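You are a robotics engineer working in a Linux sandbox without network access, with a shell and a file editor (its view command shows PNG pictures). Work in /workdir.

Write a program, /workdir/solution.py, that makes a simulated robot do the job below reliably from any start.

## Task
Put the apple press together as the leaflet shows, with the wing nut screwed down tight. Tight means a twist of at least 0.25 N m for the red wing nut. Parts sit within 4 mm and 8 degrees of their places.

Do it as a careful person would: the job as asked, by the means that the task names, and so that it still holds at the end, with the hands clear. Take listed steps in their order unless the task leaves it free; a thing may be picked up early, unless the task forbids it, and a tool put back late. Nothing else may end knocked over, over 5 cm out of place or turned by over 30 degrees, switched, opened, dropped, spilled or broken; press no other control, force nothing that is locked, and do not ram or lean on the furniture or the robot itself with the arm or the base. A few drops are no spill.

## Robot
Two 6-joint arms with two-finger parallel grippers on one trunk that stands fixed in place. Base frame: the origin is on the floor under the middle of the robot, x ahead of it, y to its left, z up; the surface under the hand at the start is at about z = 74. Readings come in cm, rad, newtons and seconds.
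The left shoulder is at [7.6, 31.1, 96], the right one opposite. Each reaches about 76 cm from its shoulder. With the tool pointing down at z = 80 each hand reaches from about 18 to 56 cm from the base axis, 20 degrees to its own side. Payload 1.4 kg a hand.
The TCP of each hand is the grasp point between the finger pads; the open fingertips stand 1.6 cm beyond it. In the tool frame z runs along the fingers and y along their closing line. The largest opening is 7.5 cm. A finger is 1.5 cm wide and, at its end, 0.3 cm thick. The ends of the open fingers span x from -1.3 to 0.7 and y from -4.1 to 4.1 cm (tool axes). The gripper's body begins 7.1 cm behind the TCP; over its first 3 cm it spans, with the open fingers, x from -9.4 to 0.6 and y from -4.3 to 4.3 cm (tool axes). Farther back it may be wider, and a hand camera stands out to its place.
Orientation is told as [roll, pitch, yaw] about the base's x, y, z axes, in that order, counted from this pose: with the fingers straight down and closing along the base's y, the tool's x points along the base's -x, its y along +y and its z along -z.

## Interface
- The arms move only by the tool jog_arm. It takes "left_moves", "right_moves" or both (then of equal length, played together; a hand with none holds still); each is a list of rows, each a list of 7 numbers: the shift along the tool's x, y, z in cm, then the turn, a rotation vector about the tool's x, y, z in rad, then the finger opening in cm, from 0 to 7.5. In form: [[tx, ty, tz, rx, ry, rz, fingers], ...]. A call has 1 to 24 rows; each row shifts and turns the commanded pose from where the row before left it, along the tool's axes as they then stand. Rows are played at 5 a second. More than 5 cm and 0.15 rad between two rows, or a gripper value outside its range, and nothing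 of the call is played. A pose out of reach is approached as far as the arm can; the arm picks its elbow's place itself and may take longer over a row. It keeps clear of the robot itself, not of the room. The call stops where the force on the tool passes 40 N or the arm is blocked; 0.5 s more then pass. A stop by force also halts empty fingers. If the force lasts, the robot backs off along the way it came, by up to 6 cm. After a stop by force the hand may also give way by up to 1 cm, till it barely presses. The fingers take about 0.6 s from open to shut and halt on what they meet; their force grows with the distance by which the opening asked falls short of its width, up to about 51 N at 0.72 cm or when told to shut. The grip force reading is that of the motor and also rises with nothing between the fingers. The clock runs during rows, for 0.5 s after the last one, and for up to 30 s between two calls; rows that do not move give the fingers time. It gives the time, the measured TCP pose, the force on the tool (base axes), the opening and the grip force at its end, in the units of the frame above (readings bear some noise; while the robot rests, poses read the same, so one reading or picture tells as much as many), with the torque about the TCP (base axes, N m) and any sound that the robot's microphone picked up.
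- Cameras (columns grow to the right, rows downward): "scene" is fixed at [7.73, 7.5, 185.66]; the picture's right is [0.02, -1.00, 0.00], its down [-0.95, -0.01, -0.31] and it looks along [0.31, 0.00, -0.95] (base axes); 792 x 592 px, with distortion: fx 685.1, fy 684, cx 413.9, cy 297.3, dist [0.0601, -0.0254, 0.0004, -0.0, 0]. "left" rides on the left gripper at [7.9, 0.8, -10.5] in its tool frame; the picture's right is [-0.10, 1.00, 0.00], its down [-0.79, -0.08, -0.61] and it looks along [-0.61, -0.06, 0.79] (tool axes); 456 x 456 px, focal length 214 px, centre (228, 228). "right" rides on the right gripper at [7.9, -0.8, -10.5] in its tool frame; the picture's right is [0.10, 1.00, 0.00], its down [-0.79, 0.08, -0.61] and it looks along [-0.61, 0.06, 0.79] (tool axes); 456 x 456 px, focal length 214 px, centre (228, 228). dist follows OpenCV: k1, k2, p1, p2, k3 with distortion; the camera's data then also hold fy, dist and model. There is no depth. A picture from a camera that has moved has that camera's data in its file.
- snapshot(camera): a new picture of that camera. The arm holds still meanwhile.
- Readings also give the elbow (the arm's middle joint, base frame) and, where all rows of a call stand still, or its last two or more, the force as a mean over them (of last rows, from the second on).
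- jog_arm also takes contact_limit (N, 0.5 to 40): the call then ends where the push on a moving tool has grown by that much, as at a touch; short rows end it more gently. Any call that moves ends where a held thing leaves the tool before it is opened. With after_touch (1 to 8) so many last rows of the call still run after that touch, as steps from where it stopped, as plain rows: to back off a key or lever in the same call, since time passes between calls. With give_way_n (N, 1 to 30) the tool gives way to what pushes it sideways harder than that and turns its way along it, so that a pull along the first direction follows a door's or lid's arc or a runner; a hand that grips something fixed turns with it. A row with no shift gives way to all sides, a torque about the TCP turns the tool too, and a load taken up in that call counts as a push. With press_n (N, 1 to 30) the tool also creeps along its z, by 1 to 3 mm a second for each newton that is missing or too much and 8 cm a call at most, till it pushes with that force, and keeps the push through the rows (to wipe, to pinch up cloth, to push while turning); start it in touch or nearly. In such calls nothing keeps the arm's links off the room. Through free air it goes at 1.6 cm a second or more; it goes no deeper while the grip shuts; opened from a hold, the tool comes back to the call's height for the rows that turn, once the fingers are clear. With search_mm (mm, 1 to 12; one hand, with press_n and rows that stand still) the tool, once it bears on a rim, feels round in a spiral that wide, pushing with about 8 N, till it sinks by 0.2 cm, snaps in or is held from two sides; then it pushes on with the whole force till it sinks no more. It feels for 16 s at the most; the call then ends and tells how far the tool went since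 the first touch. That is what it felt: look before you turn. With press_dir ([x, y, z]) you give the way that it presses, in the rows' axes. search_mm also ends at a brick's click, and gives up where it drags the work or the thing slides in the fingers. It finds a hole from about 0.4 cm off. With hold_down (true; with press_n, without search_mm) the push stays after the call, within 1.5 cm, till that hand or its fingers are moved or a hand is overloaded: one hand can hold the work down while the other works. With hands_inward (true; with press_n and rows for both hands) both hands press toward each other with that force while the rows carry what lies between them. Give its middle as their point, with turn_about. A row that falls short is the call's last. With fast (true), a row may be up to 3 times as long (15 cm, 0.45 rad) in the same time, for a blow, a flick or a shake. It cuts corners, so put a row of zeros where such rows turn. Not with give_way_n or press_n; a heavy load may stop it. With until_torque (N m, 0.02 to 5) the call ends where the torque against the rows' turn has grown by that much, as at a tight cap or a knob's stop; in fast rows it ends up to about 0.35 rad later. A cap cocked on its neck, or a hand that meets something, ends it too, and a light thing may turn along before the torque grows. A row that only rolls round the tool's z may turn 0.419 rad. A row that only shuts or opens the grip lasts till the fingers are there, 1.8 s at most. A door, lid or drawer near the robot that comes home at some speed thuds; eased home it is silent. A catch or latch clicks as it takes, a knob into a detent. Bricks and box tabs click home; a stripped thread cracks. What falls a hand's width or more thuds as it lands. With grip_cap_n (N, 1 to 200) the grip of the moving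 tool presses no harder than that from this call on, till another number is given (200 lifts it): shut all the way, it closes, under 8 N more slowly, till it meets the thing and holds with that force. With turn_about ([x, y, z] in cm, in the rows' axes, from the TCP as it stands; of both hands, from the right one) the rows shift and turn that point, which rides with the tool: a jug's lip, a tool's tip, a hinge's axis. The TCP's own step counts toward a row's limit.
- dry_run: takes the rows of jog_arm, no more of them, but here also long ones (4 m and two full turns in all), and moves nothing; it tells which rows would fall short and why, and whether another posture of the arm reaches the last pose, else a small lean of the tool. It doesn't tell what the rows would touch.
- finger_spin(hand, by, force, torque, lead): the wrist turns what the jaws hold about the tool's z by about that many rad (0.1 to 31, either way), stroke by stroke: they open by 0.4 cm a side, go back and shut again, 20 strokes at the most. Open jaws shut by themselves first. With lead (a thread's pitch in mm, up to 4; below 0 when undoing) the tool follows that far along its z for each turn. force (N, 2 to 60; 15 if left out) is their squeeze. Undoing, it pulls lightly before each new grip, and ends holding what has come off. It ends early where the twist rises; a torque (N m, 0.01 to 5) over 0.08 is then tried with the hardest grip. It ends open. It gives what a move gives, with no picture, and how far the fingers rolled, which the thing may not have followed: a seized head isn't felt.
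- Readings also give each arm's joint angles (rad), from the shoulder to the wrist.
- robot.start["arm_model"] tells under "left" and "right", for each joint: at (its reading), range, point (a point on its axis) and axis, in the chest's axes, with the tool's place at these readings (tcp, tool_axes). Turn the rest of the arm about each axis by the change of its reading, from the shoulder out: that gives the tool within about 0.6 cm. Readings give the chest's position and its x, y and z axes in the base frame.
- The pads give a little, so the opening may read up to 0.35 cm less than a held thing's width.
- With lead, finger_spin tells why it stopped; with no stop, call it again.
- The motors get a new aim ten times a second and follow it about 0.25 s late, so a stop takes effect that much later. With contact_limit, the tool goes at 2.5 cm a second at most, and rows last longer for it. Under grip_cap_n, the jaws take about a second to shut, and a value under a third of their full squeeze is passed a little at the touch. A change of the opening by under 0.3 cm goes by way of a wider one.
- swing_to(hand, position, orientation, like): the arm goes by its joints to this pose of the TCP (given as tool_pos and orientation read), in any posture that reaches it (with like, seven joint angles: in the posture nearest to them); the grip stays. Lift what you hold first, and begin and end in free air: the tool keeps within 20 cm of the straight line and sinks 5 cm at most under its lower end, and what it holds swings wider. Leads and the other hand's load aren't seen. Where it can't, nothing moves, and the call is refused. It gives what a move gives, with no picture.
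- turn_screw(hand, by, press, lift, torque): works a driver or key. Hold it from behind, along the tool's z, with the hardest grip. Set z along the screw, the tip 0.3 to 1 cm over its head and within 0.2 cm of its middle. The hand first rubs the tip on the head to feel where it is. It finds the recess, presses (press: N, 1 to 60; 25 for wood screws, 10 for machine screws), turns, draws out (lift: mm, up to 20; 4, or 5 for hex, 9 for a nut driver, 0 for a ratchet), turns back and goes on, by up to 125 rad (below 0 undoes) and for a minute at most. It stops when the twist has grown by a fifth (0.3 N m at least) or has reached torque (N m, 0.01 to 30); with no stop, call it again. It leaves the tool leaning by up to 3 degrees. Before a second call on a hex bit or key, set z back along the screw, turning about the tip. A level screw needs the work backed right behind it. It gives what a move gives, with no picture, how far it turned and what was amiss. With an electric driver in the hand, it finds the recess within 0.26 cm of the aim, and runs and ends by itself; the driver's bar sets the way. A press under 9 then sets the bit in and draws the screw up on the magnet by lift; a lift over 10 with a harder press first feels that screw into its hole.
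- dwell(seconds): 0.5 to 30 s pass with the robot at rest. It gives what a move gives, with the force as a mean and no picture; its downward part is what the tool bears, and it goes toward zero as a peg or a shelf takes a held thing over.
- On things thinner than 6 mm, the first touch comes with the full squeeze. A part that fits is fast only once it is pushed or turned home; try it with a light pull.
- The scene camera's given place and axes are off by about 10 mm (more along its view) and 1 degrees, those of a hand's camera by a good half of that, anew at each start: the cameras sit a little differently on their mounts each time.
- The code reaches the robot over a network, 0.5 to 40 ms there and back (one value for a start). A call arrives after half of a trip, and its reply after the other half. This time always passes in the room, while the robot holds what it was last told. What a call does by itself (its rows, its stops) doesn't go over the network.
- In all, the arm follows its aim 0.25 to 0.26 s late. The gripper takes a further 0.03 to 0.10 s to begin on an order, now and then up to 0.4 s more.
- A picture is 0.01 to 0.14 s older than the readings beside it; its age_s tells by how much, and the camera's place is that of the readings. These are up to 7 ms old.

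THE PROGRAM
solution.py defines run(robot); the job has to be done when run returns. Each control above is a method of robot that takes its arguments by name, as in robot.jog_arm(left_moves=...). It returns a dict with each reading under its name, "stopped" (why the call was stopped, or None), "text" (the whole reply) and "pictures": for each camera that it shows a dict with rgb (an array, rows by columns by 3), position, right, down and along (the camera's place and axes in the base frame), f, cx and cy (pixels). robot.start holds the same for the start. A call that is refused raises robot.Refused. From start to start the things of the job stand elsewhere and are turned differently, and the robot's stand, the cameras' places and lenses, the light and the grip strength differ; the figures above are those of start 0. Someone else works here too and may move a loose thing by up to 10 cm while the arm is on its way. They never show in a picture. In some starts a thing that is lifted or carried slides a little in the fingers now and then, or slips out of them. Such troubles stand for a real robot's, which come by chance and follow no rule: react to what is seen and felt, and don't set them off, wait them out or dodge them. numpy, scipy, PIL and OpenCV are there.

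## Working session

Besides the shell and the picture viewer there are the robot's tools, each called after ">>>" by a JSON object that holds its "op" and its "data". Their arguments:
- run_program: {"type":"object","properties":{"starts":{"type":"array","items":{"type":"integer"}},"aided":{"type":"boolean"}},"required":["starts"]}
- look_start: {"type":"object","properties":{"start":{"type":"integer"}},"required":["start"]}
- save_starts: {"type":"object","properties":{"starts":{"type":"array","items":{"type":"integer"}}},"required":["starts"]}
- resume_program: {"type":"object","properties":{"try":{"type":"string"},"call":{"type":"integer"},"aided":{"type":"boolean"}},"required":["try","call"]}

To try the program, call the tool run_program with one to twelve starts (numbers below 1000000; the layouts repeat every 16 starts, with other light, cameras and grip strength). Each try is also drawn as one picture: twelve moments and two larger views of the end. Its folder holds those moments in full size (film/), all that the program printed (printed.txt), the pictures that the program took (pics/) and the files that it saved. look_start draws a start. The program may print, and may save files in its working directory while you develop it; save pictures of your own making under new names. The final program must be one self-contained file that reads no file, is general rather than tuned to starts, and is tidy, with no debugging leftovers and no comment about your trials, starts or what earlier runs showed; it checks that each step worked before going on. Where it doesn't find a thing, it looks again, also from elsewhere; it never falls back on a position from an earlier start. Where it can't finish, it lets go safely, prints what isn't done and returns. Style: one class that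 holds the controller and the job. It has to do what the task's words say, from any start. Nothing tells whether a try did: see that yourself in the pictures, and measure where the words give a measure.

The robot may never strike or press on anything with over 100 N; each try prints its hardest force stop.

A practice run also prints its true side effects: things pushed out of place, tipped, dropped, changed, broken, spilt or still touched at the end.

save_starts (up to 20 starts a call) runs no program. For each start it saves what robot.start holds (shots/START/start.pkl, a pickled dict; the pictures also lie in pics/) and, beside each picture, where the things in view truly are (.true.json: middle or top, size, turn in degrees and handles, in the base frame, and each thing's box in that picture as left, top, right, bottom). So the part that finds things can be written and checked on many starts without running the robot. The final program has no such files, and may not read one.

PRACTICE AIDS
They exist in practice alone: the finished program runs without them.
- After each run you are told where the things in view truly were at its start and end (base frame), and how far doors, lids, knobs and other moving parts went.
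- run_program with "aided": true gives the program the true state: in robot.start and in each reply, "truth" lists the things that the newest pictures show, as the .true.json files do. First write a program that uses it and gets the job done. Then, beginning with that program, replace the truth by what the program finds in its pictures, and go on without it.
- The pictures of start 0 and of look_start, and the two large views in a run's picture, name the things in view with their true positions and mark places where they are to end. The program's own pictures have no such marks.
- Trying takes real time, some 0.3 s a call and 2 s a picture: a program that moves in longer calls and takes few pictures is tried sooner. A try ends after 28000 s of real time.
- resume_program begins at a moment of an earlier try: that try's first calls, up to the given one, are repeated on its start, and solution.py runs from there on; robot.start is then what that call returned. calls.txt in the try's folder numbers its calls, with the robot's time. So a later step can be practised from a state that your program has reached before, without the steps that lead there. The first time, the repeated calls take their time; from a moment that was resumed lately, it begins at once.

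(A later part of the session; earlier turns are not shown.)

```bash
cd /workdir && sed -n 1,260p src/c_job.py
```

```text
# ---------------------------------------------------------------- grips

FURNITURE = [box(pose((55, 0, TABLE - 5)), (45, 70, 5)), box(pose((3, 0, 86.3)), (12, 41, 3)),
             *(tube(pose((6, 30 * side, 0)), 5.7, 89, 101) for side in SIDE.values())]


def grip(point, heading, tilt, width, cost=0.0, pad=0.0, roll=0.0):
    """A way to hold a part: the tool's pose on it, with the pads `pad` beyond the TCP on the point."""
    frame = tool(point, heading, tilt * DEG) @ upright(0, 0, -pad, roll)
    return SimpleNamespace(frame=frame, width=width, cost=cost + ((min(abs(tilt), 75) - 25) / 25) ** 2)


def any_grips(point, heading, width):
    """Grips from all sides, for a part that has fallen over."""
    return [grip(point, heading, tilt, width, 6 * pad, pad) for tilt in range(-120, 136, 15) for pad in (0.6, 1.3, 1.6)]


GRIPS = {
    "stave": [grip((0, 0, 4.3), 0, tilt, 2.8, 0.5) for tilt in range(10, 76, 5)]
             + [grip((0, -back, 4.3), np.pi / 2, tilt, 1.2, back) for tilt in range(10, 76, 5) for back in (0, 0.5)],
    "hoop": [grip((0, side * 5.9, 1.25), 0, tilt, 2.4, pad=0.7) for tilt in range(5, 56, 5) for side in (1, -1)],
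    "plate": [grip((0, 0, 3.2), 0, tilt, 4.0, pad=0.7) for tilt in range(10, 66, 5)],
    "spacer": [grip((0, 0, 2.3), 0, tilt, 5.2, pad=0.7) for tilt in range(10, 66, 5)],
    "collar": [grip((0, 0, 0.95), 0, tilt, 3.6, pad=1.1) for tilt in range(10, 61, 5)],
    "nut": [grip((0, 0, 1.3), askew * DEG, tilt, 2.5, abs(askew) / 5, 0.7)
            for tilt in range(10, 61, 5) for askew in (0, -15, 15)],
}
RESCUE_GRIPS = {
    "stave": [hold for z in (4.0, 1.5) for hold in any_grips((0, 0, z), 0, 2.8) + any_grips((0, 0, z), np.pi / 2, 1.2)],
    "hoop": any_grips((0, 5.9, 1.0), 0, 2.4) + any_grips((0, -5.9, 1.0), 0, 2.4),
    "plate": any_grips((0, 0, 3.2), 0, 4.0) + [grip((-3.6, 0, 0.9), 0, 90, 1.8, 4, 0.7, side * np.pi / 2) for side in (1, -1)],
    "spacer": any_grips((0, 0, 2.0), 0, 5.2),
    "collar": any_grips((0, 0, 0.7), 0, 3.6),
    "nut": any_grips((0, 0, 2.1), np.pi / 2, 5.95) + any_grips((0, 0, 1.0), 0, 2.5),
}
# The leans, in degrees, at which a part may be left on the table. From all but the last it comes to stand.
REST_LEANS = {"stave": (0, 90), "hoop": (0, 20, 40, 90), "plate": (0, 20, 45, 90), "spacer": (0, 15, 30, 90),
              "collar": (0, 20, 45, 90), "nut": (0, 15, 30, 90)}
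STROKE_GRIPS = [grip((0, 0, 1.3), 0, tilt, 2.5, pad=0.7) for tilt in range(20, 71, 5)]
# Offsets, backward and sideways, at which a part is tried in turn.
TRIES = 0.14 * np.array([(0, 0), (0, 0), (0, 0), (1, 0), (-1, 0), (0, 0), (2, 0), (-2, 0), (0, 1), (0, -1), (3, 0), (-3, 0)])
# How much of the tool's error each step of a descent takes back: in free air, and once the part is guided.
FREELY, GUIDED = np.full(6, 0.6), 0.2 * np.array([1, 1, 0, 1, 1, 1])
FIRST_TURN, TIGHT = 30 * DEG, 0.45
SLACK = 1.3  # by how much the fingers open wider than a part that they go for
PATIENCE = 10  # how often a step is tried
NO_WAY, DEAD_END, RELAY = SimpleNamespace(cost=np.inf), 1000.0, 18.0


def strain(hand, frame, rise, room):
    """The cost of working at a pose and `rise` above it, with so much room round the hand."""
    comfort = ease(hand, frame)
    comfort = comfort if comfort < 0 else min(comfort, ease(hand, shifted(frame, rise * UP)))
    if comfort < 0:
        return np.inf
    twist = 1 - frame[:3, 1] @ turn(2, bearing(hand, frame[:3, 3]))[:, 1]
    squeeze = 8 * np.maximum(0, 0.8 - room) ** 2 + 150 * np.maximum(0, 0.1 - room)
    return np.where(room > -0.25, 4 * max(0, 1 - comfort) ** 2 + squeeze + 0.3 * twist, np.inf)


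def room_at(frame, opening, solids, guard=0.0):
    """The gap round a hand. All but its fingers' ends counts as bigger by `guard`."""
    balls = hand_balls(opening)
    balls[:, 3] += guard * (balls[:, 2] < -3)
    return gap(placed(frame, balls), solids, 1.0)


def drawn_off(frame, height):
    """A pose of the tool raised along its pads."""
    return shifted(frame, height * unit(UP - frame[2, 1] * frame[:3, 1]))


# ---------------------------------------------------------------- controller and job

# What is calibrated on the way: the base's place, the scene camera's mount and, for each arm, the joints'
# zeros, their sag, the shoulder's place and the camera's mount.
ERRORS = {"base": slice(0, 3), "scene": slice(3, 9), "left": slice(9, 27), "right": slice(27, 45)}
DEVIATIONS = np.repeat([2.0, 0.1, 1.0, 0.015] + 2 * [0.03, 0.0003, 0.25, 0.45, 0.01], [2, 1, 3, 3] + 2 * [6, 3, 3, 3, 3])
UNMODELLED = spread(0.08, 0.003)


class ApplePress:
    """Calibrates the arms on the press's base, finds the parts and puts them together."""

    def __init__(self, robot):
        self.robot, self.reading = robot, robot.start
        self.random = np.random.default_rng(0)
        self.aim = {hand: self.read(hand) for hand in HANDS}
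        self.aim_known = dict.fromkeys(HANDS, False)
        self.opening = dict.fromkeys(HANDS, OPEN)
        self.mount = {hand: inverse(self.read(hand)) @ view_of(robot.start["pictures"][hand]).given for hand in HANDS}
        self.errors, self.doubt, self.sightings = np.zeros(len(DEVIATIONS)), np.diag(DEVIATIONS**2), []
        self.first_base, self.tabletop = HERE, None
        self.things = [SimpleNamespace(kind=kind, frame=None, last=None, taken=None, slot=None, place=None, hand=None)
                       for kind in [*FIXTURES, *(target.kind for target in PLACES)]]
        self.base, self.leaflet, self.rack = self.things[:3]
        self.parts = self.things[3:]
        self.hoop, self.nut = self.parts[len(SOCKETS)], self.parts[-1]
        for stave, slot in zip(self.parts, RACK_PLACES):
            stave.slot = slot
        self.misses, self.tight = Counter(), False

    # ------------------------------------------------------------ where the hands and things are

    def read(self, hand):
        rotation = Rotation.from_euler("xyz", self.reading[hand + "_orientation"]).as_matrix()
        return pose(self.reading[hand + "_tool_pos"], rotation @ np.diag([-1.0, 1.0, -1.0]))

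    def corrected(self, hand, frame, errors=None):
        """The true pose of the tool for a pose as it is read."""
        own = (self.errors if errors is None else errors)[ERRORS[hand]]
        q = joints(hand, frame)[0]
        levers = (carry(frame, (-3, 0, -10)) - chain(hand, q)[1][:3]) @ turn(2, q[0])[:, 0] - [35, 20, 8]
        return shifted(forward(hand, q + own[:6] + np.r_[0, own[6:9] * levers, 0, 0]), own[9:12])

    def as_read(self, hand, frame):
        """The pose that is read when the tool truly is at the given one."""
        guess = frame
        for _ in range(4):
            guess = guess @ inverse(self.corrected(hand, guess)) @ frame
        return guess

    def where(self, hand):
        return self.corrected(hand, self.read(hand))

    def width(self, hand):
        return float(self.reading[hand + "_gripper_width"])

    def pose_of(self, thing):
        return self.where(thing.hand) @ thing.in_hand if thing.hand else thing.frame

    def solids(self, *without):
        """The things as solids, as far as it is known where they are."""
        return [solid for thing in self.things if thing.frame is not None and all(thing is not other for other in without)
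                for solid in put(self.pose_of(thing), SOLIDS[thing.kind])]

    def arm(self, hand):
        """An arm as it stands in a camera's way."""
        return arm_solids(hand, self.where(hand)) + hand_screens(self.where(hand), self.width(hand))

    def load(self, hand):
        return [thing for thing in self.parts if thing.hand == hand]

    def obstacles(self, hand):
        other = self.where(OTHER[hand])
        return FURNITURE + self.solids(*self.load(hand)) + arm_solids(OTHER[hand], other) + put(other, [FINGERS])

    def balls(self, hand):
        """Balls on the hand and on what it holds, in the tool frame."""
        load = [placed(thing.in_hand, SKINS[thing.kind]) for thing in self.load(hand)]
        return np.vstack([hand_balls(max(self.width(hand), self.opening[hand]))] + load)

    def racked(self):
        return [thing for thing in self.parts if thing.slot is not None]

    def loose(self, kind):
        return [thing for thing in self.parts if thing.kind == kind and thing.place is None]

    def open_places(self):
        """The numbers of the places that may be filled next."""
        free = sorted(set(range(len(PLACES))) - {thing.place for thing in self.parts})
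        return [number for number in free if number < len(SOCKETS)] or free[:1]

    def note(self, thing, frame):
        """Notes where a thing is; None where it is lost."""
        if thing.frame is not None:
            thing.last = self.pose_of(thing)[:3, 3]
        thing.frame, thing.hand, thing.place = frame, None, None
        if thing is self.rack:
            for stave in self.racked():
                stave.frame = None if frame is None else frame @ stave.slot

    def judge(self, thing):
        """Tells, and notes, whether a part sits in one of the places that are next."""
        for number in self.open_places():
            target = PLACES[number]
            off = carry(inverse(self.base.frame @ target.frame), thing.frame[:3, 3])
            low, high = (NUT_SEAT - NUT_START - 0.2, 0.1) if thing is self.nut else (-0.5, 0.4)
            if target.kind == thing.kind and np.hypot(*off[:2]) < target.play and low < off[2] < high \
                    and lean_of(thing.frame) < 0.1:
                thing.place = number
                if thing.kind not in ("hoop", "nut"):
                    thing.frame = self.base.frame @ target.frame
        return thing.place is not None

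    # ------------------------------------------------------------ moving

    def play(self, hand, frames, **options):
        """Takes the commanded pose through the frames, one to a row. Tells whether it got to the last."""
        for first in range(0, len(frames), 24):
            part = frames[first:first + 24]
            rows = [[*map(float, steps(inverse(before) @ after)), float(self.opening[hand])]
                    for before, after in zip([self.aim[hand]] + part, part)]
            self.reading = self.robot.jog_arm(**{hand + "_moves": rows}, **options)
            lost = [thing for thing in self.load(hand)
                    if self.width(hand) < thing.width - 0.5 or "left the tool" in self.reading["text"]]
            for thing in lost:
                self.note(thing, None)
            if lost or self.reading["stopped"] or "out of reach" in self.reading["text"]:
                self.aim[hand], self.aim_known[hand] = self.read(hand), False
                return False
            self.aim[hand] = part[-1]
        return True

    def glide(self, hand, nudge, pace=1.0, **options):
        """Moves the commanded pose along a straight line, by `pace` cm to a row."""
        count = int(max(np.linalg.norm(nudge[:3]) / pace, np.linalg.norm(nudge[3:]) / min(0.05 * pace, 0.12))) + 1
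        frames = [nudged(self.aim[hand], np.asarray(nudge) * k / count) for k in range(1, count + 1)]
        return self.play(hand, frames + frames[-1:], **options)

    def steer(self, hand, frame, gain=1.0, pace=1.0, **options):
        """Moves the commanded pose by what separates the tool from a true pose."""
        return self.glide(hand, gain * nudge_between(self.read(hand), self.as_read(hand, frame)), pace, **options)

    def rise(self, hand, height, pace=1.0, **options):
        return self.steer(hand, shifted(self.where(hand), height * UP), 1.0, pace, **options)

    def anchor(self, hand):
        """Gives the arm its commanded pose outright, as a stop leaves it unknown."""
        frame = self.aim[hand]
        angles = Rotation.from_matrix(frame[:3, :3] @ np.diag([-1.0, 1.0, -1.0])).as_euler("xyz")
        try:
            self.reading = self.robot.swing_to(hand=hand, position=frame[:3, 3].tolist(), orientation=angles.tolist())
            self.aim_known[hand] = True
        except self.robot.Refused:
            self.aim[hand] = self.read(hand)

    def travel(self, hand, frame):
        """Goes through free air to a true pose, keeping low with a load. Tells whether it got there."""
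        if not self.aim_known[hand]:
            self.anchor(hand)
        corners = route(hand, self.corrected(hand, self.aim[hand]), frame, self.balls(hand), self.obstacles(hand),
                        0.15 * len(self.load(hand)), self.random)
        if corners is None:
            return False
        frames = paced([self.aim[hand]] + [self.as_read(hand, corner) for corner in corners[1:]])
        return self.play(hand, frames + frames[-1:])

    def fingers(self, hand, opening):
        self.opening[hand] = float(np.clip(opening, 0, OPEN))
        self.play(hand, 3 * [self.aim[hand]])

    def park(self, hand):
        frame = tool((24, 47 * SIDE[hand], 104), 0.7 * SIDE[hand], 15 * DEG)
        for _ in range(3):
            if np.linalg.norm(nudge_between(self.where(hand), frame)) < 3 or self.travel(hand, frame):
                return
            self.rise(hand, 3.0, contact_limit=15)

    # ------------------------------------------------------------ seeing

    def camera(self, view, errors):
        """The true pose of the camera that took a picture."""
        own = errors[ERRORS[view.name]]
        if view.name == "scene":
            return view.given @ small(own)
        mount = self.mount[view.name]
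        return self.corrected(view.name, view.given @ inverse(mount), errors) @ mount @ small(own[12:])
```

```bash
cd /workdir && sed -n 261,503p src/c_job.py
```

```text
    def picture(self, name):
        view = view_of(self.robot.snapshot(camera=name)["pictures"][name])
        view.name = name
        view.frame = self.camera(view, self.errors)
        return view

    def tool_in(self, view):
        return self.corrected(view.name, view.given @ inverse(self.mount[view.name]))

    def screens(self, view, *without):
        """What may stand in the way of a camera that has just taken a picture."""
        own = [] if view.name == "scene" else hand_screens(self.tool_in(view), self.width(view.name))
        return self.solids(*without) + own + [solid for hand in HANDS if hand != view.name for solid in self.arm(hand)]

    def base_at(self, errors):
        x, y, yaw = errors[ERRORS["base"]]
        return nudged(self.first_base, np.array([x, y, 0, 0, 0, yaw]))

    def misfit(self, view, seen, errors, frame=None):
        """The nudge from the base, or from a fixed frame, to where the camera has seen it."""
        return nudge_between(self.base_at(errors) if frame is None else frame, self.camera(view, errors) @ seen)

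    def slope(self, view, seen, frame=None):
        slope, here = np.zeros((6, len(self.errors))), self.misfit(view, seen, self.errors, frame)
        for k in np.r_[ERRORS["base"], ERRORS[view.name]]:
            errors = self.errors + 1e-3 * DEVIATIONS * (np.arange(len(self.errors)) == k)
            slope[:, k] = (self.misfit(view, seen, errors, frame) - here) / (1e-3 * DEVIATIONS[k])
        return slope

    def blur(self, view, frame):
        """How far off a fixed frame may show in a picture, as a covariance."""
        slope = self.slope(view, inverse(view.frame) @ frame, frame)
        return slope @ self.doubt @ slope.T + UNMODELLED

    def learn(self, view, found):
        """Brings the calibration in line with one more sighting of the base."""
        seen = inverse(view.frame) @ found.frame
        self.sightings.append((SimpleNamespace(name=view.name, given=view.given), seen, self.slope(view, seen),
                               np.linalg.inv(found.doubt + UNMODELLED)))
        for attempt in range(5):
            firmness, pull = np.diag(DEVIATIONS**-2), -self.errors / DEVIATIONS**2
            for old, old_seen, slope, weight in self.sightings:
                misfit = self.misfit(old, old_seen, self.errors)
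                weight = weight / (1 + (misfit @ weight @ misfit / 25 if attempt > 1 else 0))
                firmness, pull = firmness + slope.T @ weight @ slope, pull - slope.T @ weight @ misfit
            self.doubt = np.linalg.inv(firmness)
            self.errors = self.errors + self.doubt @ pull
        self.base.frame, view.frame = self.base_at(self.errors), self.camera(view, self.errors)

    def see_base(self, view, pressing=False):
        """The base's pose as a picture has it, or None. Pressing bends the arm, so nothing is learnt then."""
        slope = self.slope(view, inverse(view.frame) @ self.base.frame)
        found = fit(view, self.base.frame, base_shape, slope @ self.doubt @ slope.T + (12 if pressing else 2) * UNMODELLED,
                    self.screens(view, self.base))
        if found.share < 0.5 or found.count < 50:
            return None
        seen = inverse(view.frame) @ found.frame
        if not pressing and found.share > 0.55:
            self.learn(view, found)
        return view.frame @ seen

    def shape(self, thing):
        if thing is self.rack:
            return shape_of([RACK_SOLID] + [box(stave.slot, STAVE) for stave in self.racked()], 0.6)
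        return base_shape if thing is self.base else shape_of(SOLIDS[thing.kind], 0.9 if thing is self.leaflet else 0.3)

    def fit_thing(self, view, thing, frame, doubt):
        screens = self.screens(view, thing, *(self.racked() if thing is self.rack else []))
        found = fit(view, frame, self.shape(thing), doubt + self.blur(view, frame), screens)
        found.good = found.share > {"rack": 0.43, "leaflet": 0.6}.get(thing.kind, 0.52) and found.count > 25
        return found

    def eye(self, hand, frame):
        return carry(frame, self.mount[hand][:3, 3])

    def vantages(self, hand, target, reach):
        """Free poses from which a hand's camera has the target in view below its fingers."""
        obstacles, things, balls, found = self.obstacles(hand), FURNITURE + self.solids(), self.balls(hand), []
        for _ in range(1500):
            frame = tool((0, 0, 0), bearing(hand, target) + self.random.uniform(-1, 1), self.random.uniform(5, 55) * DEG)
            sight = (frame @ self.mount[hand])[:3, :3] @ [self.random.uniform(-0.2, 0.2), -0.36, 0.93]
            frame = shifted(frame, target - self.random.uniform(*reach) * sight - self.eye(hand, frame))
            if ease(hand, frame) > 0.6 and gap(arm_balls(hand, frame, balls), obstacles, 5) > 4 \
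                    and not hidden(things, self.eye(hand, frame), (target - 3 * sight)[None])[0]:
                found.append(frame)
            if len(found) == 40:
                break
        return found

    def viewpoints(self, hand, target, reach, count):
        """Some vantages with postures that are unlike each other."""
        found = self.vantages(hand, target, reach)
        postures = np.array([joints(hand, frame)[0] for frame in found]).reshape(-1, 6)
        apart, chosen = np.linalg.norm(postures - postures.sum(0) / max(len(found), 1), axis=1), []
        for _ in range(min(count, len(found))):
            best = apart.argmax() if chosen else apart.argmin()
            chosen.append(found[best])
            fresh = np.linalg.norm(postures - postures[best], axis=1)
            apart = np.minimum(apart, fresh) if len(chosen) > 1 else fresh
        return chosen

    def looks(self, target, reach, count):
        """Yields pictures of a target by the hands' cameras, the nearer hand's first."""
        for hand in sorted(HANDS, key=lambda hand: -SIDE[hand] * target[1]):
            self.park(OTHER[hand])
            self.fingers(hand, OPEN)
            for frame in self.viewpoints(hand, target, reach, count):
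                self.park(OTHER[hand])
                if self.travel(hand, frame):
                    yield self.picture(hand)

    def outlooks(self, near=None):
        """Yields pictures of the table: the scene camera's, then the hands' of a point near by and of all the rest."""
        for hand in HANDS:
            self.park(hand)
        yield self.picture("scene")
        for x, y in ([] if near is None else [near[:2]]) + [(48, 22), (48, -22), (36, 0), (64, 22), (64, -22), (62, 0)]:
            yield from self.looks(np.array([x, y, RING_TOP]), (30, 42), 1)

    # ------------------------------------------------------------ finding

    def find(self, view, thing):
        """Looks all over a picture for a thing that stands on the table."""
        screens = self.screens(view, thing, *(self.racked() if thing is self.rack else []))
        height = RING_TOP if thing is self.base else TABLE
        turns = HALF_TURNS if thing is self.rack and len(self.racked()) < len(SOCKETS) else [HERE]
        spots = [leaflet_spot(view, self.base.frame)] if thing is self.leaflet \
            else candidates(colour_map(view, thing.kind, screens), thing.kind)
        fits = [self.fit_thing(view, thing, upright(*spot[:2, 3], height, yaw_of(spot)) @ turned,
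                               spread((0.6, 0.6, 0.05), (0.003, 0.003, 0.1))) for spot in spots for turned in turns]
        found = max([found for found in fits if found.good], key=lambda found: found.merit, default=None)
        if found:
            self.note(thing, on_table(view, found.frame, height))

    def survey(self, needed, welcome=()):
        """Looks round till the base and the needed things are found standing; finds others on the way."""
        for view in self.outlooks():
            if self.base.frame is None:
                self.find(view, self.base)
                if self.base.frame is None:
                    continue
                self.first_base = self.base.frame
            self.see_base(view)
            for thing in [*needed, *welcome]:
                if thing.frame is None:
                    self.find(view, thing)
            if all(thing.frame is not None for thing in needed):
                return
        for thing in self.things[:len(FIXTURES)]:
            if thing.frame is None:
                raise RuntimeError(f"the {thing.kind} is nowhere to be seen")

    def count_in(self, tally, view, thing):
        alike = self.solids(*([] if thing is self.hoop else [self.base, self.hoop]))
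        view.screens = self.screens(view, thing)
        vote(tally, view, thing.kind, view.screens, alike, self.tabletop)

    def recognise(self, thing, tally, spot, views):
        """The pose near a spot in which a part has its colour and fits the edges of two pictures or more, or None."""
        best, usual = (0.0, None), [self.base.frame @ PLACES[number].frame for number in self.open_places()
                                    if PLACES[number].kind == thing.kind] + [thing.taken]
        usual = [frame for frame in usual if frame is not None and distance(SOLIDS[thing.kind][0], carry(inverse(frame), [spot])) < 3]
        for frame in usual + guesses(tally, thing.kind, spot, self.random):
            doubt, fits = spread(0.45, 0.12), []
            for view in 2 * views[::-1]:
                found = fit(view, frame, self.shape(thing), doubt + UNMODELLED, view.screens)
                if found.count > 25:
                    frame, doubt = found.frame, 4 * found.doubt + spread(0.12, 0.01)
                fits.append(found)
                if found.count > 25 and found.share < 0.4:
                    break
            else:
                fits = [found for found in fits[len(views):] if found.count > 25 and found.share > 0.5]
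                votes = votes_for(tally, thing.kind, frame[:3, :3], frame[:3, 3])
                merit = sum(found.merit for found in fits) + 0.1 * votes
                best = (merit, frame) if len(fits) > 1 and votes > 0 and merit > best[0] else best
        return best[1]

    def inspect(self, thing, tally, spot):
        """Looks closely at a spot from several sides. Tells whether the part is there, and notes how it lies."""
        views = []
        for view in self.looks(spot, (18, 25), 3):
            self.count_in(tally, view, thing)
            views.append(view)
            nearest, votes = likeliest(tally, spot, 8)
            if votes < 0.15:
                break
            frame = self.recognise(thing, tally, nearest, views[-3:]) if len(views) > 1 else None
            if frame is not None:
                frame = frame @ FLIPS.get(thing.kind, HERE) if frame[2, 2] < 0 else frame
                level = upright(*frame[:3, 3], yaw_of(frame)) if lean_of(frame) < 0.1 else frame
                over = placed(level, SKINS[thing.kind])[:, 2].min() - TABLE
                self.note(thing, shifted(level, -over * UP) if over < 0.4 else frame)
                return True
        return False

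    def hunt(self, thing):
        """Looks for a lost part, however it may lie: wherever the pictures agree on its colour, and where it last was."""
        last = self.base.frame[:3, 3] if thing.last is None else thing.last
        tally, tried = new_tally(FURNITURE[:1] + self.solids()), []
        for view in self.outlooks(last):
            self.count_in(tally, view, thing)
            for _ in range(2):
                spot, votes = likeliest(tally, last, np.inf, tried)
                if votes > 0.3:
                    tried.append(spot)
                    if self.inspect(thing, tally, spot):
                        self.judge(thing)
                        return
        raise RuntimeError(f"a {thing.kind} is nowhere to be seen")

    def calibrate(self, hand):
        seen = 0
        self.park(OTHER[hand])
        for frame in self.viewpoints(hand, self.base.frame[:3, 3], (19, 30), 12):
            if seen < 6 and self.travel(hand, frame):
                seen += self.see_base(self.picture(hand)) is not None
        self.park(hand)
        if seen < 3:
            raise RuntimeError(f"the {hand} hand can't make out the base")

    def begin(self):
        """Finds the things and calibrates both arms."""
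        for hand in HANDS:
            here = self.read(hand)
            if here[2, 3] < 98:
                self.steer(hand, tool((*here[:2, 3], 99), 0, 15 * DEG), pace=2.5)
        fixtures, others = [self.leaflet, self.rack], self.parts[len(SOCKETS):]
        self.survey(fixtures, others)
        for hand in HANDS[::-1]:
            self.calibrate(hand)
        view = self.picture("scene")
        self.see_base(view)
        for thing in fixtures + others:
            self.note(thing, None)
        for thing in fixtures + others:
            self.find(view, thing)
        if any(thing.frame is None for thing in self.things):
            self.survey(fixtures + others)
        outlines = np.vstack([skin(solid)[:, :2] for solid in self.solids(self.leaflet)])
        self.tabletop = cv2.convexHull(outlines.astype(np.float32))
```

```bash
cd /workdir && sed -n 1,250p src/d_job.py
```

```text
    # ------------------------------------------------------------ picking up and setting down

    def best_pick(self, hand, thing, hold, rest=None):
        """The cost of taking a part with a grip, where it is or from a rest, and the turn of its frame that suits."""
        rest = thing.frame if rest is None else rest
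        flips = [HERE] + [FLIPS[kind] for kind in FLIPS if kind == thing.kind and lean_of(rest) > 1]
        obstacles, best = FURNITURE + self.solids(thing), (np.inf, HERE)
        for flip, turned in product(flips, TURNS[thing.kind]):
            frame = rest @ flip @ turned @ hold.frame
            if frame[2, 2] < -0.1 and ease(hand, frame) > 0:
                room = room_at(frame, hold.width + SLACK - 0.1, obstacles, 0.3)
                cost = strain(hand, frame, 3.5, room) + DEAD_END * (room < -0.1)
                best = (float(cost), flip @ turned) if cost < best[0] else best
        return best[0] + 3 * self.misses[hand, hold.frame.tobytes()], best[1]

    def pick(self, way):
        """Takes a part with a grip. Tells whether the hand has it."""
        hand, thing, hold = way.hand, way.thing, way.hold
        turned = self.best_pick(hand, thing, hold)[1]
        self.park(OTHER[hand])
        self.fingers(hand, hold.width + SLACK)
        if not self.travel(hand, drawn_off(thing.frame @ turned @ hold.frame, 3.6)):
            return False
        target, lean = self.rack if thing.slot is not None else thing, 0.004 if lean_of(thing.frame) < 0.001 else 0.02
        for _ in range(3):
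            before = thing.frame
            found = self.fit_thing(self.picture(hand), target, target.frame, spread((0.5, 0.5, 0.1), (lean, lean, 0.04)))
            self.note(target, found.frame if found.good else None)
            if not found.good:
                return False
            goal = thing.frame @ turned @ hold.frame
            self.steer(hand, drawn_off(goal, 2.9))
            if np.linalg.norm(thing.frame[:3, 3] - before[:3, 3]) < 1.0:
                break
        if self.steer(hand, goal, 1.0, 0.6, contact_limit=15):
            self.steer(hand, goal, 0.7)
        if self.where(hand)[2, 3] < goal[2, 3] + 0.5:
            self.fingers(hand, 0)
        if not -0.45 < self.width(hand) - hold.width < 0.3:
            self.fingers(hand, hold.width + SLACK)
            self.steer(hand, drawn_off(self.where(hand), 3.5))
            self.note(target, None)
            return False
        off = steps(inverse(self.where(hand)) @ goal) * [1, 0, 1, 0, 1, 0]
        thing.in_hand = thing.gripped = small(off) @ inverse(hold.frame)
        thing.hand, thing.slot, thing.width, thing.taken = hand, None, self.width(hand), thing.frame
        thing.slid = thing.checked = False
        return self.rise(hand, 3.0, 0.5)

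    def shows(self, hand, thing, frame):
        """Whether nothing hides a held part from its hand's camera when it is at a pose."""
        eye = self.eye(hand, frame @ inverse(thing.in_hand))
        return hidden(self.solids(thing), eye, placed(frame, SKINS[thing.kind])[:, :3]).mean() < 0.02

    def see_load(self, view, thing):
        """Fits a held part in its hand's picture, as it was gripped or slid. False if it is in view but doesn't fit."""
        hand, screens, best = self.tool_in(view), self.screens(view, thing), None
        frame, axes = hand @ thing.gripped, turn(2, yaw_of(hand))
        plain = thing.kind == "hoop" or thing.kind == "stave" and not thing.checked and self.shows(view.name, thing, frame)
        for handicap, shift, lean in ((0, (0.3, 0.1, 0.3), 0.03) if plain else (0, (0.1, 0.08, 0.07), 0.01),
                                      (0.12, (0.45, 0.1, 0.45), (0.05, 0.1, 0.02)),
                                      (0.2, (0.8, 0.1, 0.8), (0.08, 0.3, 0.03))):
            found = fit(view, frame, self.shape(thing), spread(shift, lean, axes, hand[:3, 3] - frame[:3, 3]), screens)
            if not handicap and found.count < 25:
                return True
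            found.merit, found.slid = found.merit - handicap, handicap > 0
            best = found if best is None or found.merit > best.merit else best
            if best.share > (0.42 if thing.checked else 0.8):
                break
        if best.share > 0.42:
            thing.in_hand, thing.slid = inverse(hand) @ best.frame, best.slid
            thing.gripped = thing.in_hand if best.slid or plain else thing.gripped
        return best.share > 0.42

    def cross_check(self, thing):
        """Has the other hand's camera look at a held part from the side, as its own can hardly tell how far off it is."""
        def aspect(frame):
            eye = self.eye(other, frame)
            sight = middle - eye
            return (1 - hidden(screens, eye, points).mean()) * np.linalg.norm(np.cross(sight, ray)) / (sight @ sight)

        hand, other, held = self.where(thing.hand), OTHER[thing.hand], self.pose_of(thing)
        points, screens = placed(held, SKINS[thing.kind])[:, :3], self.solids(thing) + self.arm(thing.hand)
        middle = points.mean(0)
        ray = unit(middle - self.eye(thing.hand, hand))
        across = unit(np.cross(UP, ray))
        doubt = spread((0.5, 0.05, 0.1), (0.01, 0.04, 0.01), np.c_[ray, across, np.cross(ray, across)], middle - held[:3, 3])
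        self.fingers(other, OPEN)
        for frame in sorted(self.vantages(other, middle, (15, 36)), key=aspect, reverse=True)[:3]:
            if self.travel(other, frame):
                view = self.picture(other)
                self.see_base(view)
                found = self.fit_thing(view, thing, self.pose_of(thing), doubt)
                if found.good:
                    step = carry(found.frame - self.pose_of(thing), carry(inverse(held), middle))
                    held = shifted(found.frame, (step @ ray) * ray - step)
                    thing.in_hand = thing.gripped = inverse(self.where(thing.hand)) @ held
                    thing.checked = True
                    break
        self.park(other)

    def lower(self, thing, goal, height, stride, gain, give=0.85):
        """Lowers a held part to a height over its goal, drawing it toward the goal's axis.

        Tells whether it got there without staying behind its orders by more than `give`.
        """
        def above(level):
            return self.as_read(hand, shifted(goal, level * UP) @ inverse(thing.in_hand))

        hand = thing.hand
        if not hand:
            return False
        ordered = self.pose_of(thing)[2, 3] - goal[2, 3]
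        while ordered > height + 0.03:
            step = np.clip(0.45 * (ordered - height), 0.12, stride) if gain is FREELY else stride
            following = max(height, ordered - step)
            nudge = nudge_between(above(ordered), above(following)) + gain * nudge_between(self.read(hand), above(ordered))
            ordered = following
            if not self.glide(hand, nudge, 0.25) or self.pose_of(thing)[2, 3] - goal[2, 3] - ordered > give:
                return False
        return True

    def let_go(self, thing, frame, rise):
        hand = thing.hand
        self.note(thing, frame)
        self.fingers(hand, self.width(hand) + 0.9)
        self.steer(hand, drawn_off(self.where(hand), rise), 1.0, 0.7)

    def best_rest(self, hand, thing, hold, then=None, limit=np.inf):
        """The best free spot to leave a part on that is held like this: standing, about to, or else lying.

        `then` is the hand and the grip that are to take it from there. Costs over the limit are of no interest.
        """
        obstacles, best = FURNITURE + self.solids(thing), NO_WAY
        balls, heading = SKINS[thing.kind], np.arctan2(hold.frame[1, 2], hold.frame[0, 2])
        spots = [np.array([x, y, TABLE + 1.0, 0]) for x, y in GRID[::10, ::10].reshape(-1, 2)
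                 if cv2.pointPolygonTest(self.tabletop, (x, y), True) > 2.5]
        spots.sort(key=lambda spot: np.hypot(spot[0] - 6, spot[1] - (0 if then else 30 * SIDE[hand])))
        size = np.linalg.norm(np.ptp(balls, axis=0)) / 2
        spots = [spot for spot in spots if gap(spot[None], obstacles[len(FURNITURE):], 20.0) > min(size, 7.2) + 1.0]
        for (rank, spot), lean, askew in product(enumerate(spots[:20]), REST_LEANS[thing.kind], np.arange(-2.4, 2.5, 0.4)):
            price = (lean / 12) ** 2 + 0.2 * rank + abs(askew)
            attitude = turn(2, bearing(hand, spot) + askew) @ turn(1, lean * DEG) @ turn(2, -heading)
            rest = pose((*spot[:2], TABLE - (balls[:, :3] @ attitude[2]).min()), attitude)
            frame = rest @ hold.frame
            if price < min(best.cost, limit) and ease(hand, frame) > 0:
                room = room_at(frame, hold.width + 0.9, obstacles, 0.3)
                cost = price + strain(hand, frame, 3.5, room)
                cost += self.best_pick(then.hand, thing, then.hold, rest)[0] if then and cost < best.cost else 0
                best = SimpleNamespace(cost=cost, frame=rest) if cost < best.cost else best
        return best

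    def set_down(self, thing, then=None):
        """Leaves a held part on the table. Tells whether it was put there."""
        hand = thing.hand
        rest = self.best_rest(hand, thing, SimpleNamespace(frame=inverse(thing.in_hand), width=thing.width), then)
        if rest is NO_WAY or not self.travel(hand, shifted(rest.frame, 3.0 * UP) @ inverse(thing.in_hand)):
            return False
        standing = lean_of(rest.frame) < 0.001
        self.see_load(self.picture(hand), thing)
        self.steer(hand, shifted(rest.frame, 1.6 * UP) @ inverse(thing.in_hand))
        self.lower(thing, rest.frame, 0.4, 0.5, FREELY)
        self.lower(thing, rest.frame, -0.4 if standing else 0.1, 0.3, GUIDED)
        if not thing.hand:
            return False
        self.let_go(thing, rest.frame if standing else None, 3.5)
        return True

    def plan_move(self, thing, then=None):
        """The best way to take up a part that lies awkwardly, so that it can be left handier."""
        ways, best = [], NO_WAY
        for hand, hold in product(HANDS, GRIPS[thing.kind] + RESCUE_GRIPS[thing.kind] * (thing.slot is None)):
            cost = self.best_pick(hand, thing, hold)[0] + hold.cost
            ways.append(SimpleNamespace(cost=cost, thing=thing, hand=hand, hold=hold, then=then))
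        for way in sorted(ways, key=lambda way: way.cost):
            if way.cost < best.cost:
                way.cost += self.best_rest(way.hand, thing, way.hold, then, best.cost - way.cost).cost
                best = way if way.cost < best.cost else best
        return best

    # ------------------------------------------------------------ putting in

    def plan_part(self, thing, number):
        """The best hand and grip to bring a round part to its place, how it is turned there and how early it is let go."""
        target, best = PLACES[number], NO_WAY
        obstacles, is_nut = FURNITURE + self.solids(thing), thing is self.nut
        lowest = 0.25 if thing.kind == "hoop" else 0.0
        levels = np.linspace(max(target.mouth - 1.3, lowest), lowest, int(target.mouth) + 1)
        for hand, hold in product(HANDS, GRIPS[thing.kind]):
            price, taken = self.best_pick(hand, thing, hold)
            for turned in ALL_TURNS[::3] if price + hold.cost < best.cost else []:
                seat = self.base.frame @ target.frame @ turned
                if min(ease(hand, shifted(seat @ hold.frame, (target.mouth + 1.3) * UP)),
                       ease(hand, seat @ upright(0, 0, 0, -FIRST_TURN * is_nut) @ hold.frame)) < 0:
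                    continue
                swing = abs(wrap(yaw_of(seat) - yaw_of(thing.frame @ taken)))
                for level in levels:
                    frame = shifted(seat @ hold.frame, level * UP)
                    cost = strain(hand, frame, target.mouth + 1.3 - level, room_at(frame, hold.width + 0.8, obstacles))
                    if not np.isfinite(cost):
                        break
                    cost += price + hold.cost + 0.5 * level + 0.3 * swing
                    if cost < best.cost:
                        best = SimpleNamespace(cost=cost, thing=thing, hand=hand, hold=hold, place=number, turned=turned,
                                               early=level)
        return best

    def plan_stave(self, staves):
        """The best way to set one of the staves, with the cost of then filling the other sockets in their best order.

        A stave that the hand can't get from the rack is to be brought by the other. The camera should see its foot.
        """
        free, loose = self.open_places(), self.loose("stave")
        seated = [box(self.base.frame @ SOCKETS[number], STAVE) for number in free]
        filled = (np.arange(1 << len(free))[:, None] >> np.arange(len(free))) & 1
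        lasting, costs, ways = FURNITURE + self.solids(*loose), np.full(filled.shape, DEAD_END), []
        for hand, hold in product(HANDS, GRIPS["stave"]):
            picks = {id(stave): self.best_pick(hand, stave, hold)[0] for stave in loose}
            stave = min(staves, key=lambda stave: picks[id(stave)] - 0.2 * SIDE[hand] * stave.frame[1, 3])
            relayed = stave.slot is not None and picks[id(stave)] > RELAY
            waiting = [box(other.frame, STAVE) for other in loose if other is not stave]
            usual = np.minimum(sorted(picks[id(other)] for other in self.racked() or loose)[:3], RELAY).mean()
            for k, turned, early in product(range(len(free)), HALF_TURNS, (0.0, 0.6)):
                frame = shifted(seated[k].frame @ turned @ hold.frame, early * UP)
                if ease(hand, frame) < 0:
                    continue
                balls, others = placed(frame, hand_balls(hold.width + 0.8)), filled & (np.arange(len(free)) != k)
                eye, foot = self.eye(hand, frame) + 2.5 * UP, carry(seated[k].frame, [(0, 0, -2), UP])
                blind = others @ [hides(other, eye, foot).any() for other in seated] + hidden(lasting, eye, foot).any()
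                price = hold.cost + (hand == "right") + 1.5 * early + 5 * (blind > 0)
                rooms = np.minimum(np.where(others, gaps(balls, seated, 1.0), 1.0).min(1), gap(balls, lasting, 1.0))
                costs[:, k] = np.minimum(costs[:, k], price + usual + strain(hand, frame, 2.8 - early, rooms))
                room = min(rooms[0], gap(np.vstack([balls, placed(seated[k].frame, SKINS["stave"])]), waiting, 1.0))
                cost = price[0] + (RELAY if relayed else picks[id(stave)]) + strain(hand, frame, 2.8 - early, room)
                ways.append(SimpleNamespace(cost=cost, thing=stave, hand=hand, hold=hold, place=free[k], turned=turned,
                                            early=early, relayed=relayed))
        to_go = np.zeros(len(filled))
        for state in range(len(filled) - 2, -1, -1):
            to_go[state] = min(costs[state, k] + to_go[state | 1 << k] for k in np.flatnonzero(1 - filled[state]))
        for way in ways:
            way.cost += to_go[1 << free.index(way.place)]
        for way in sorted((way for way in ways if np.isfinite(way.cost)), key=lambda way: way.cost)[:6]:
            if way.relayed:
                near = max(staves, key=lambda stave: SIDE[way.hand] * stave.frame[1, 3])
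                way = self.plan_move(near, way)
            if way is not NO_WAY:
                return way
        return NO_WAY

    def sight(self, way, pressing=False):
```

```bash
cd /workdir && sed -n 251,502p src/d_job.py; cat src/z_run.py
```

```text
        """Looks at the held part and at the base. Gives the pose of the part's place, or None if the part is gone."""
        if not way.thing.hand:
            return None
        view = self.picture(way.hand)
        base = self.see_base(view, pressing)
        if not self.see_load(view, way.thing):
            return None
        return (self.base.frame if base is None else base) @ PLACES[way.place].frame @ way.turned

    def insert(self, way):
        """Starts the held part into its place, trying it a little to this side and that. Gives the place's pose, or None.

        A stave that its neighbours would hide is first looked at from higher up.
        """
        def over(height):
            return shifted(goal, (mouth + 1.3 + height) * UP) @ inverse(thing.in_hand)

        hand, thing, mouth = way.hand, way.thing, PLACES[way.place].mouth
        goal, depth = self.base.frame @ PLACES[way.place].frame @ way.turned, max(way.early, mouth - 1.7)
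        lookout = next((height for height in np.arange(0, 9 * (thing.kind == "stave"), 1.0) if ease(hand, over(height)) > 0
                        and self.shows(hand, thing, over(height) @ thing.in_hand)), 0)
        if not self.travel(hand, over(lookout)):
            return None
        for count, offset in enumerate(TRIES):
            goal = self.sight(way)
            if goal is not None and (thing.slid or count % 3 == 2):
                self.cross_check(thing)
                goal = self.sight(way)
            if goal is not None and lookout:
                for height in np.linspace(lookout, 0, int(lookout / 3) + 2):
                    self.steer(hand, over(height))
                goal = self.sight(way)
            if goal is None:
                break
            goal = shifted(goal, turn(2, yaw_of(self.where(hand))) @ np.r_[offset, 0])
            self.steer(hand, over(-0.2))
            self.lower(thing, goal, mouth + 0.2, 0.35, FREELY)
            if thing is self.nut:
                if self.thread_on(goal):
                    return goal
            elif self.lower(thing, goal, mouth - 0.75, 0.25, GUIDED, 0.45):
                self.lower(thing, goal, depth or -0.3, 0.35, GUIDED)
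                seen = self.sight(way, pressing=True)
                if seen is not None and self.pose_of(thing)[2, 3] - seen[2, 3] < (mouth + depth) / 2:
                    return seen
            self.rise(hand, max(over(lookout)[2, 3] - self.where(hand)[2, 3], 0) + 0.4)
        return None

    def centre(self, way, goal):
        """Brings the hoop, which has play on the staves, onto the axis of the press."""
        for _ in range(5):
            miss = (goal - self.pose_of(way.thing))[:2, 3]
            if np.linalg.norm(miss) < 0.07:
                return
            self.glide(way.hand, np.r_[miss, 0, 0, 0, 0], 0.25)
            goal = self.sight(way, pressing=True)
            if goal is None:
                return

    def slide_down(self, way, goal):
        """Lowers a part along the spindle, toward the hoop's middle. If it catches, it is drawn to other sides."""
        side = (self.hoop.frame - self.base.frame)[:3, 3] * [1, 1, 0] * (way.thing.kind == "plate")
        for count in range(7):
            if self.lower(way.thing, shifted(goal, side), way.early or -0.4, 0.8, GUIDED) or not way.thing.hand:
                return
            side = 0.3 * turn(2, 2.4 * count)[:, 0]
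            self.rise(way.hand, 1.5)
            self.steer(way.hand, shifted(self.where(way.hand), side + (goal - self.pose_of(way.thing))[:3, 3] * [1, 1, 0]))

    def seated(self, way, level):
        """Looks whether a part that was let go at a level over its place sits there, or has sunk out of sight."""
        thing, target, view = way.thing, PLACES[way.place], self.picture(way.hand)
        base = self.see_base(view)
        drift = HERE if base is None else base @ inverse(self.base.frame)
        fits = [self.fit_thing(view, thing, shifted(drift @ thing.frame, height * UP), spread((0.12, 0.12, 0.4), 0.02))
                for height in np.linspace(0, level, int(max(level, 0) + 1.6))]
        found = max(fits, key=lambda found: found.merit)
        if found.good:
            self.note(thing, inverse(drift) @ found.frame)
        elif fits[0].count > 40 and fits[0].share < 0.4 and target.mouth < 7:
            self.note(thing, None)
            return False
        return self.judge(thing)

    def install(self, way):
        """Brings a part to its place. Tells whether it then sits there."""
        thing = way.thing
        goal = self.insert(way) if self.pick(way) else None
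        if goal is not None and thing.kind == "hoop":
            self.centre(way, goal)
        elif goal is not None and thing.kind not in ("stave", "nut"):
            self.slide_down(way, goal)
        if goal is None or not thing.hand:
            return False
        seat = self.base.frame @ PLACES[way.place].frame
        level = self.pose_of(thing)[2, 3] - seat[2, 3]
        clear = 0 if thing.kind in ("stave", "hoop") else SPINDLE_TOP + 3.0 - self.where(way.hand)[2, 3]
        self.let_go(thing, upright(*seat[:3, 3], yaw_of(self.pose_of(thing))), max(3.3, clear))
        return self.judge(thing) if thing is self.nut else self.seated(way, level)

    # ------------------------------------------------------------ the wing nut

    def swivel(self, hand, angle, pace, **options):
        """Turns the hand about the spindle, by `pace` to a row."""
        start, axis = self.where(hand), self.base.frame
        arc = [self.as_read(hand, axis @ upright(0, 0, 0, part) @ inverse(axis) @ start)
               for part in np.linspace(0, angle, int(abs(angle) / pace) + 2)]
        return self.play(hand, [nudged(self.aim[hand], nudge_between(arc[0], frame)) for frame in arc[1:]], **options)

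    def thread_on(self, goal):
        """Turns the held nut on the spindle's tip under a light push. Tells whether it then stands a light pull."""
        def lead():
            return (self.aim[hand] - self.read(hand))[2, 3]

        hand = self.nut.hand
        if not hand:
            return False
        free = lead()
        self.lower(self.nut, goal, -0.5, 0.3, GUIDED)
        self.swivel(hand, -FIRST_TURN, 4 * DEG)
        before = self.read(hand)[2, 3]
        while self.glide(hand, np.r_[0.25 * UP, 0, 0, 0], 0.3) and self.read(hand)[2, 3] < before + 0.7:
            if lead() > free + 0.7:
                return self.glide(hand, np.r_[-0.7 * UP, 0, 0, 0], 0.3)
        return False

    def plan_strokes(self):
        """The hand, its grip and the heading from which it best turns the nut by a quarter."""
        def cost(hand, hold, heading):
            return hold.cost + sum(strain(hand, upright(*self.nut.frame[:2, 3], NUT_SEAT, heading - part * DEG)
                                          @ hold.frame, 1.2, 1.0) for part in (-8, 45, 96))

        return min(product(HANDS, STROKE_GRIPS, np.arange(-60, 150, 5) * DEG), key=lambda way: cost(*way))

    def see_nut(self, hand, doubt):
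        """Notes how the nut on the spindle is turned and how high it is. Tells whether it shows."""
        view = self.picture(hand)
        found = self.fit_thing(view, self.nut, self.nut.frame, spread((0.05, 0.05, 0.1), (0.003, 0.003, doubt)))
        if found.share > 0.42:
            self.nut.frame = upright(*found.frame[:3, 3], yaw_of(found.frame))
        return found.share > 0.42

    def stroke(self, hand, angle, twists):
        """Turns the gripped nut; once it bears, in small steps with the twist read at rest. Tells whether it is tight."""
        nut, before = self.nut, yaw_of(self.where(hand))
        running = np.median(twists or [0.1])
        pace = 7 * DEG if nut.frame[2, 3] > NUT_SEAT + 0.12 else 3 * DEG
        free = self.swivel(hand, -angle, pace, until_torque=0.3)
        twist = self.reading[hand + "_ft_torque"][2]
        if free and twist < running + 0.15:
            twists.append(twist)
        firm = 0
        for _ in range(0 if free else 60):
            if firm == 2 or wrap(before - yaw_of(self.where(hand))) > angle + 10 * DEG * firm:
                break
            self.swivel(hand, -2 * DEG, DEG)
            firm = firm + 1 if self.reading[hand + "_ft_torque"][2] > running + TIGHT else 0
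        turned = wrap(yaw_of(self.where(hand)) - before)
        nut.frame = nut.frame @ upright(0, 0, PITCH * turned / (2 * np.pi), turned)
        return firm == 2

    def screw_down(self):
        """Turns the nut down by quarters, holding it by hub and by wing tips in turn. Tells whether it is tight."""
        hand, hold, first = self.plan_strokes()
        self.park(OTHER[hand])
        self.fingers(hand, OPEN)
        nut, twists, unsure, tight, unseen = self.nut, [], False, False, 0
        if not self.travel(hand, shifted(upright(*nut.frame[:3, 3], first) @ hold.frame, 3.5 * UP)):
            return False
        for count in range(45):
            heading = first + 5 * DEG - (first + 5 * DEG - yaw_of(nut.frame)) % (np.pi / 2)
            frame = upright(*nut.frame[:3, 3], heading) @ hold.frame
            self.swivel(hand, wrap(yaw_of(frame) - yaw_of(self.where(hand))), 7 * DEG)
            self.steer(hand, frame, 0.8)
            by_hub = abs(wrap(heading - yaw_of(nut.frame), np.pi)) < 1
            if unsure or count % 4 < 2 and by_hub or nut.frame[2, 3] < NUT_SEAT + 0.03:
                unseen = 0 if self.see_nut(hand, 0.6 if unsure else 0.1) else unseen + 1
                unsure = abs(wrap(heading - yaw_of(nut.frame), np.pi / 2)) > 6 * DEG
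                if unseen == 4:
                    self.note(nut, None)
                    break
                if unsure:
                    continue
            self.fingers(hand, 0)
            unsure = abs(self.width(hand) - (2.5 if by_hub else 5.95)) > 0.2
            tight = not unsure and self.stroke(hand, heading - first + 91 * DEG, twists)
            self.fingers(hand, OPEN)
            if tight:
                break
        self.rise(hand, 4.0)
        if tight and nut.frame[2, 3] > NUT_SEAT + 0.3:
            raise RuntimeError("the nut bears too high on the spindle")
        return tight

    # ------------------------------------------------------------ the job

    def advance(self):
        """Takes the next step of the leaflet, or first makes its part handier."""
        free = self.open_places()
        if not free:
            self.tight = self.screw_down()
            return
        kind, ways = PLACES[free[0]].kind, []
        for things in [[thing] for thing in self.loose(kind) if thing.slot is None] + [self.racked()] * bool(self.racked()):
            ways.append(self.plan_stave(things) if kind == "stave" else self.plan_part(things[0], free[0]))
            if ways[-1].cost >= DEAD_END and things[0].slot is None:
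                ways.append(self.plan_move(things[0]))
            if ways[-1].cost < DEAD_END:
                break
        way = min(ways, key=lambda way: way.cost)
        if not np.isfinite(way.cost):
            raise RuntimeError(f"neither hand can get at the {kind}")
        worked = self.install(way) if hasattr(way, "place") else self.pick(way) and self.set_down(way.thing, way.then)
        self.misses[way.hand, way.hold.frame.tobytes()] += not worked

    def recover(self):
        """Frees the hands and finds whatever is lost."""
        for thing in self.parts:
            for _ in range(3):
                if thing.hand and not self.set_down(thing) and thing.hand:
                    self.rise(thing.hand, 2.0, contact_limit=15)
            if thing.hand:
                raise RuntimeError(f"there is no way to set the {thing.kind} down")
        if self.rack.frame is None:
            self.survey([self.rack])
        for thing in self.parts:
            if thing.frame is None:
                self.hunt(thing)

    def build(self):
        self.begin()
        tries = Counter()
        while not self.tight:
            self.recover()
            done = sum(thing.place is not None for thing in self.parts)
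            tries[done] += 1
            if tries[done] > PATIENCE:
                raise RuntimeError("the same step keeps going wrong")
            self.advance()

    def stand_clear(self):
        """Lowers whatever is held till it bears, lets it go and takes the hands away."""
        for hand in HANDS:
            for thing in self.load(hand):
                self.rise(hand, TABLE - 0.5 - placed(self.pose_of(thing), SKINS[thing.kind])[:, 2].min(), contact_limit=8)
                if thing.hand:
                    self.let_go(thing, self.pose_of(thing), 4.0)
            self.park(hand)

    def undone(self):
        missing = Counter(thing.kind for thing in self.parts if thing.place is None)
        return [f"{count} x {kind} not in place" for kind, count in missing.items()] + ["nut not tight"] * (not self.tight)


def run(robot):
    press = ApplePress(robot)
    try:
        press.build()
    except (RuntimeError, robot.Refused) as trouble:
        print(f"Stopped, as {trouble}. Not done: {', '.join(press.undone())}.")
    press.stand_clear()
```

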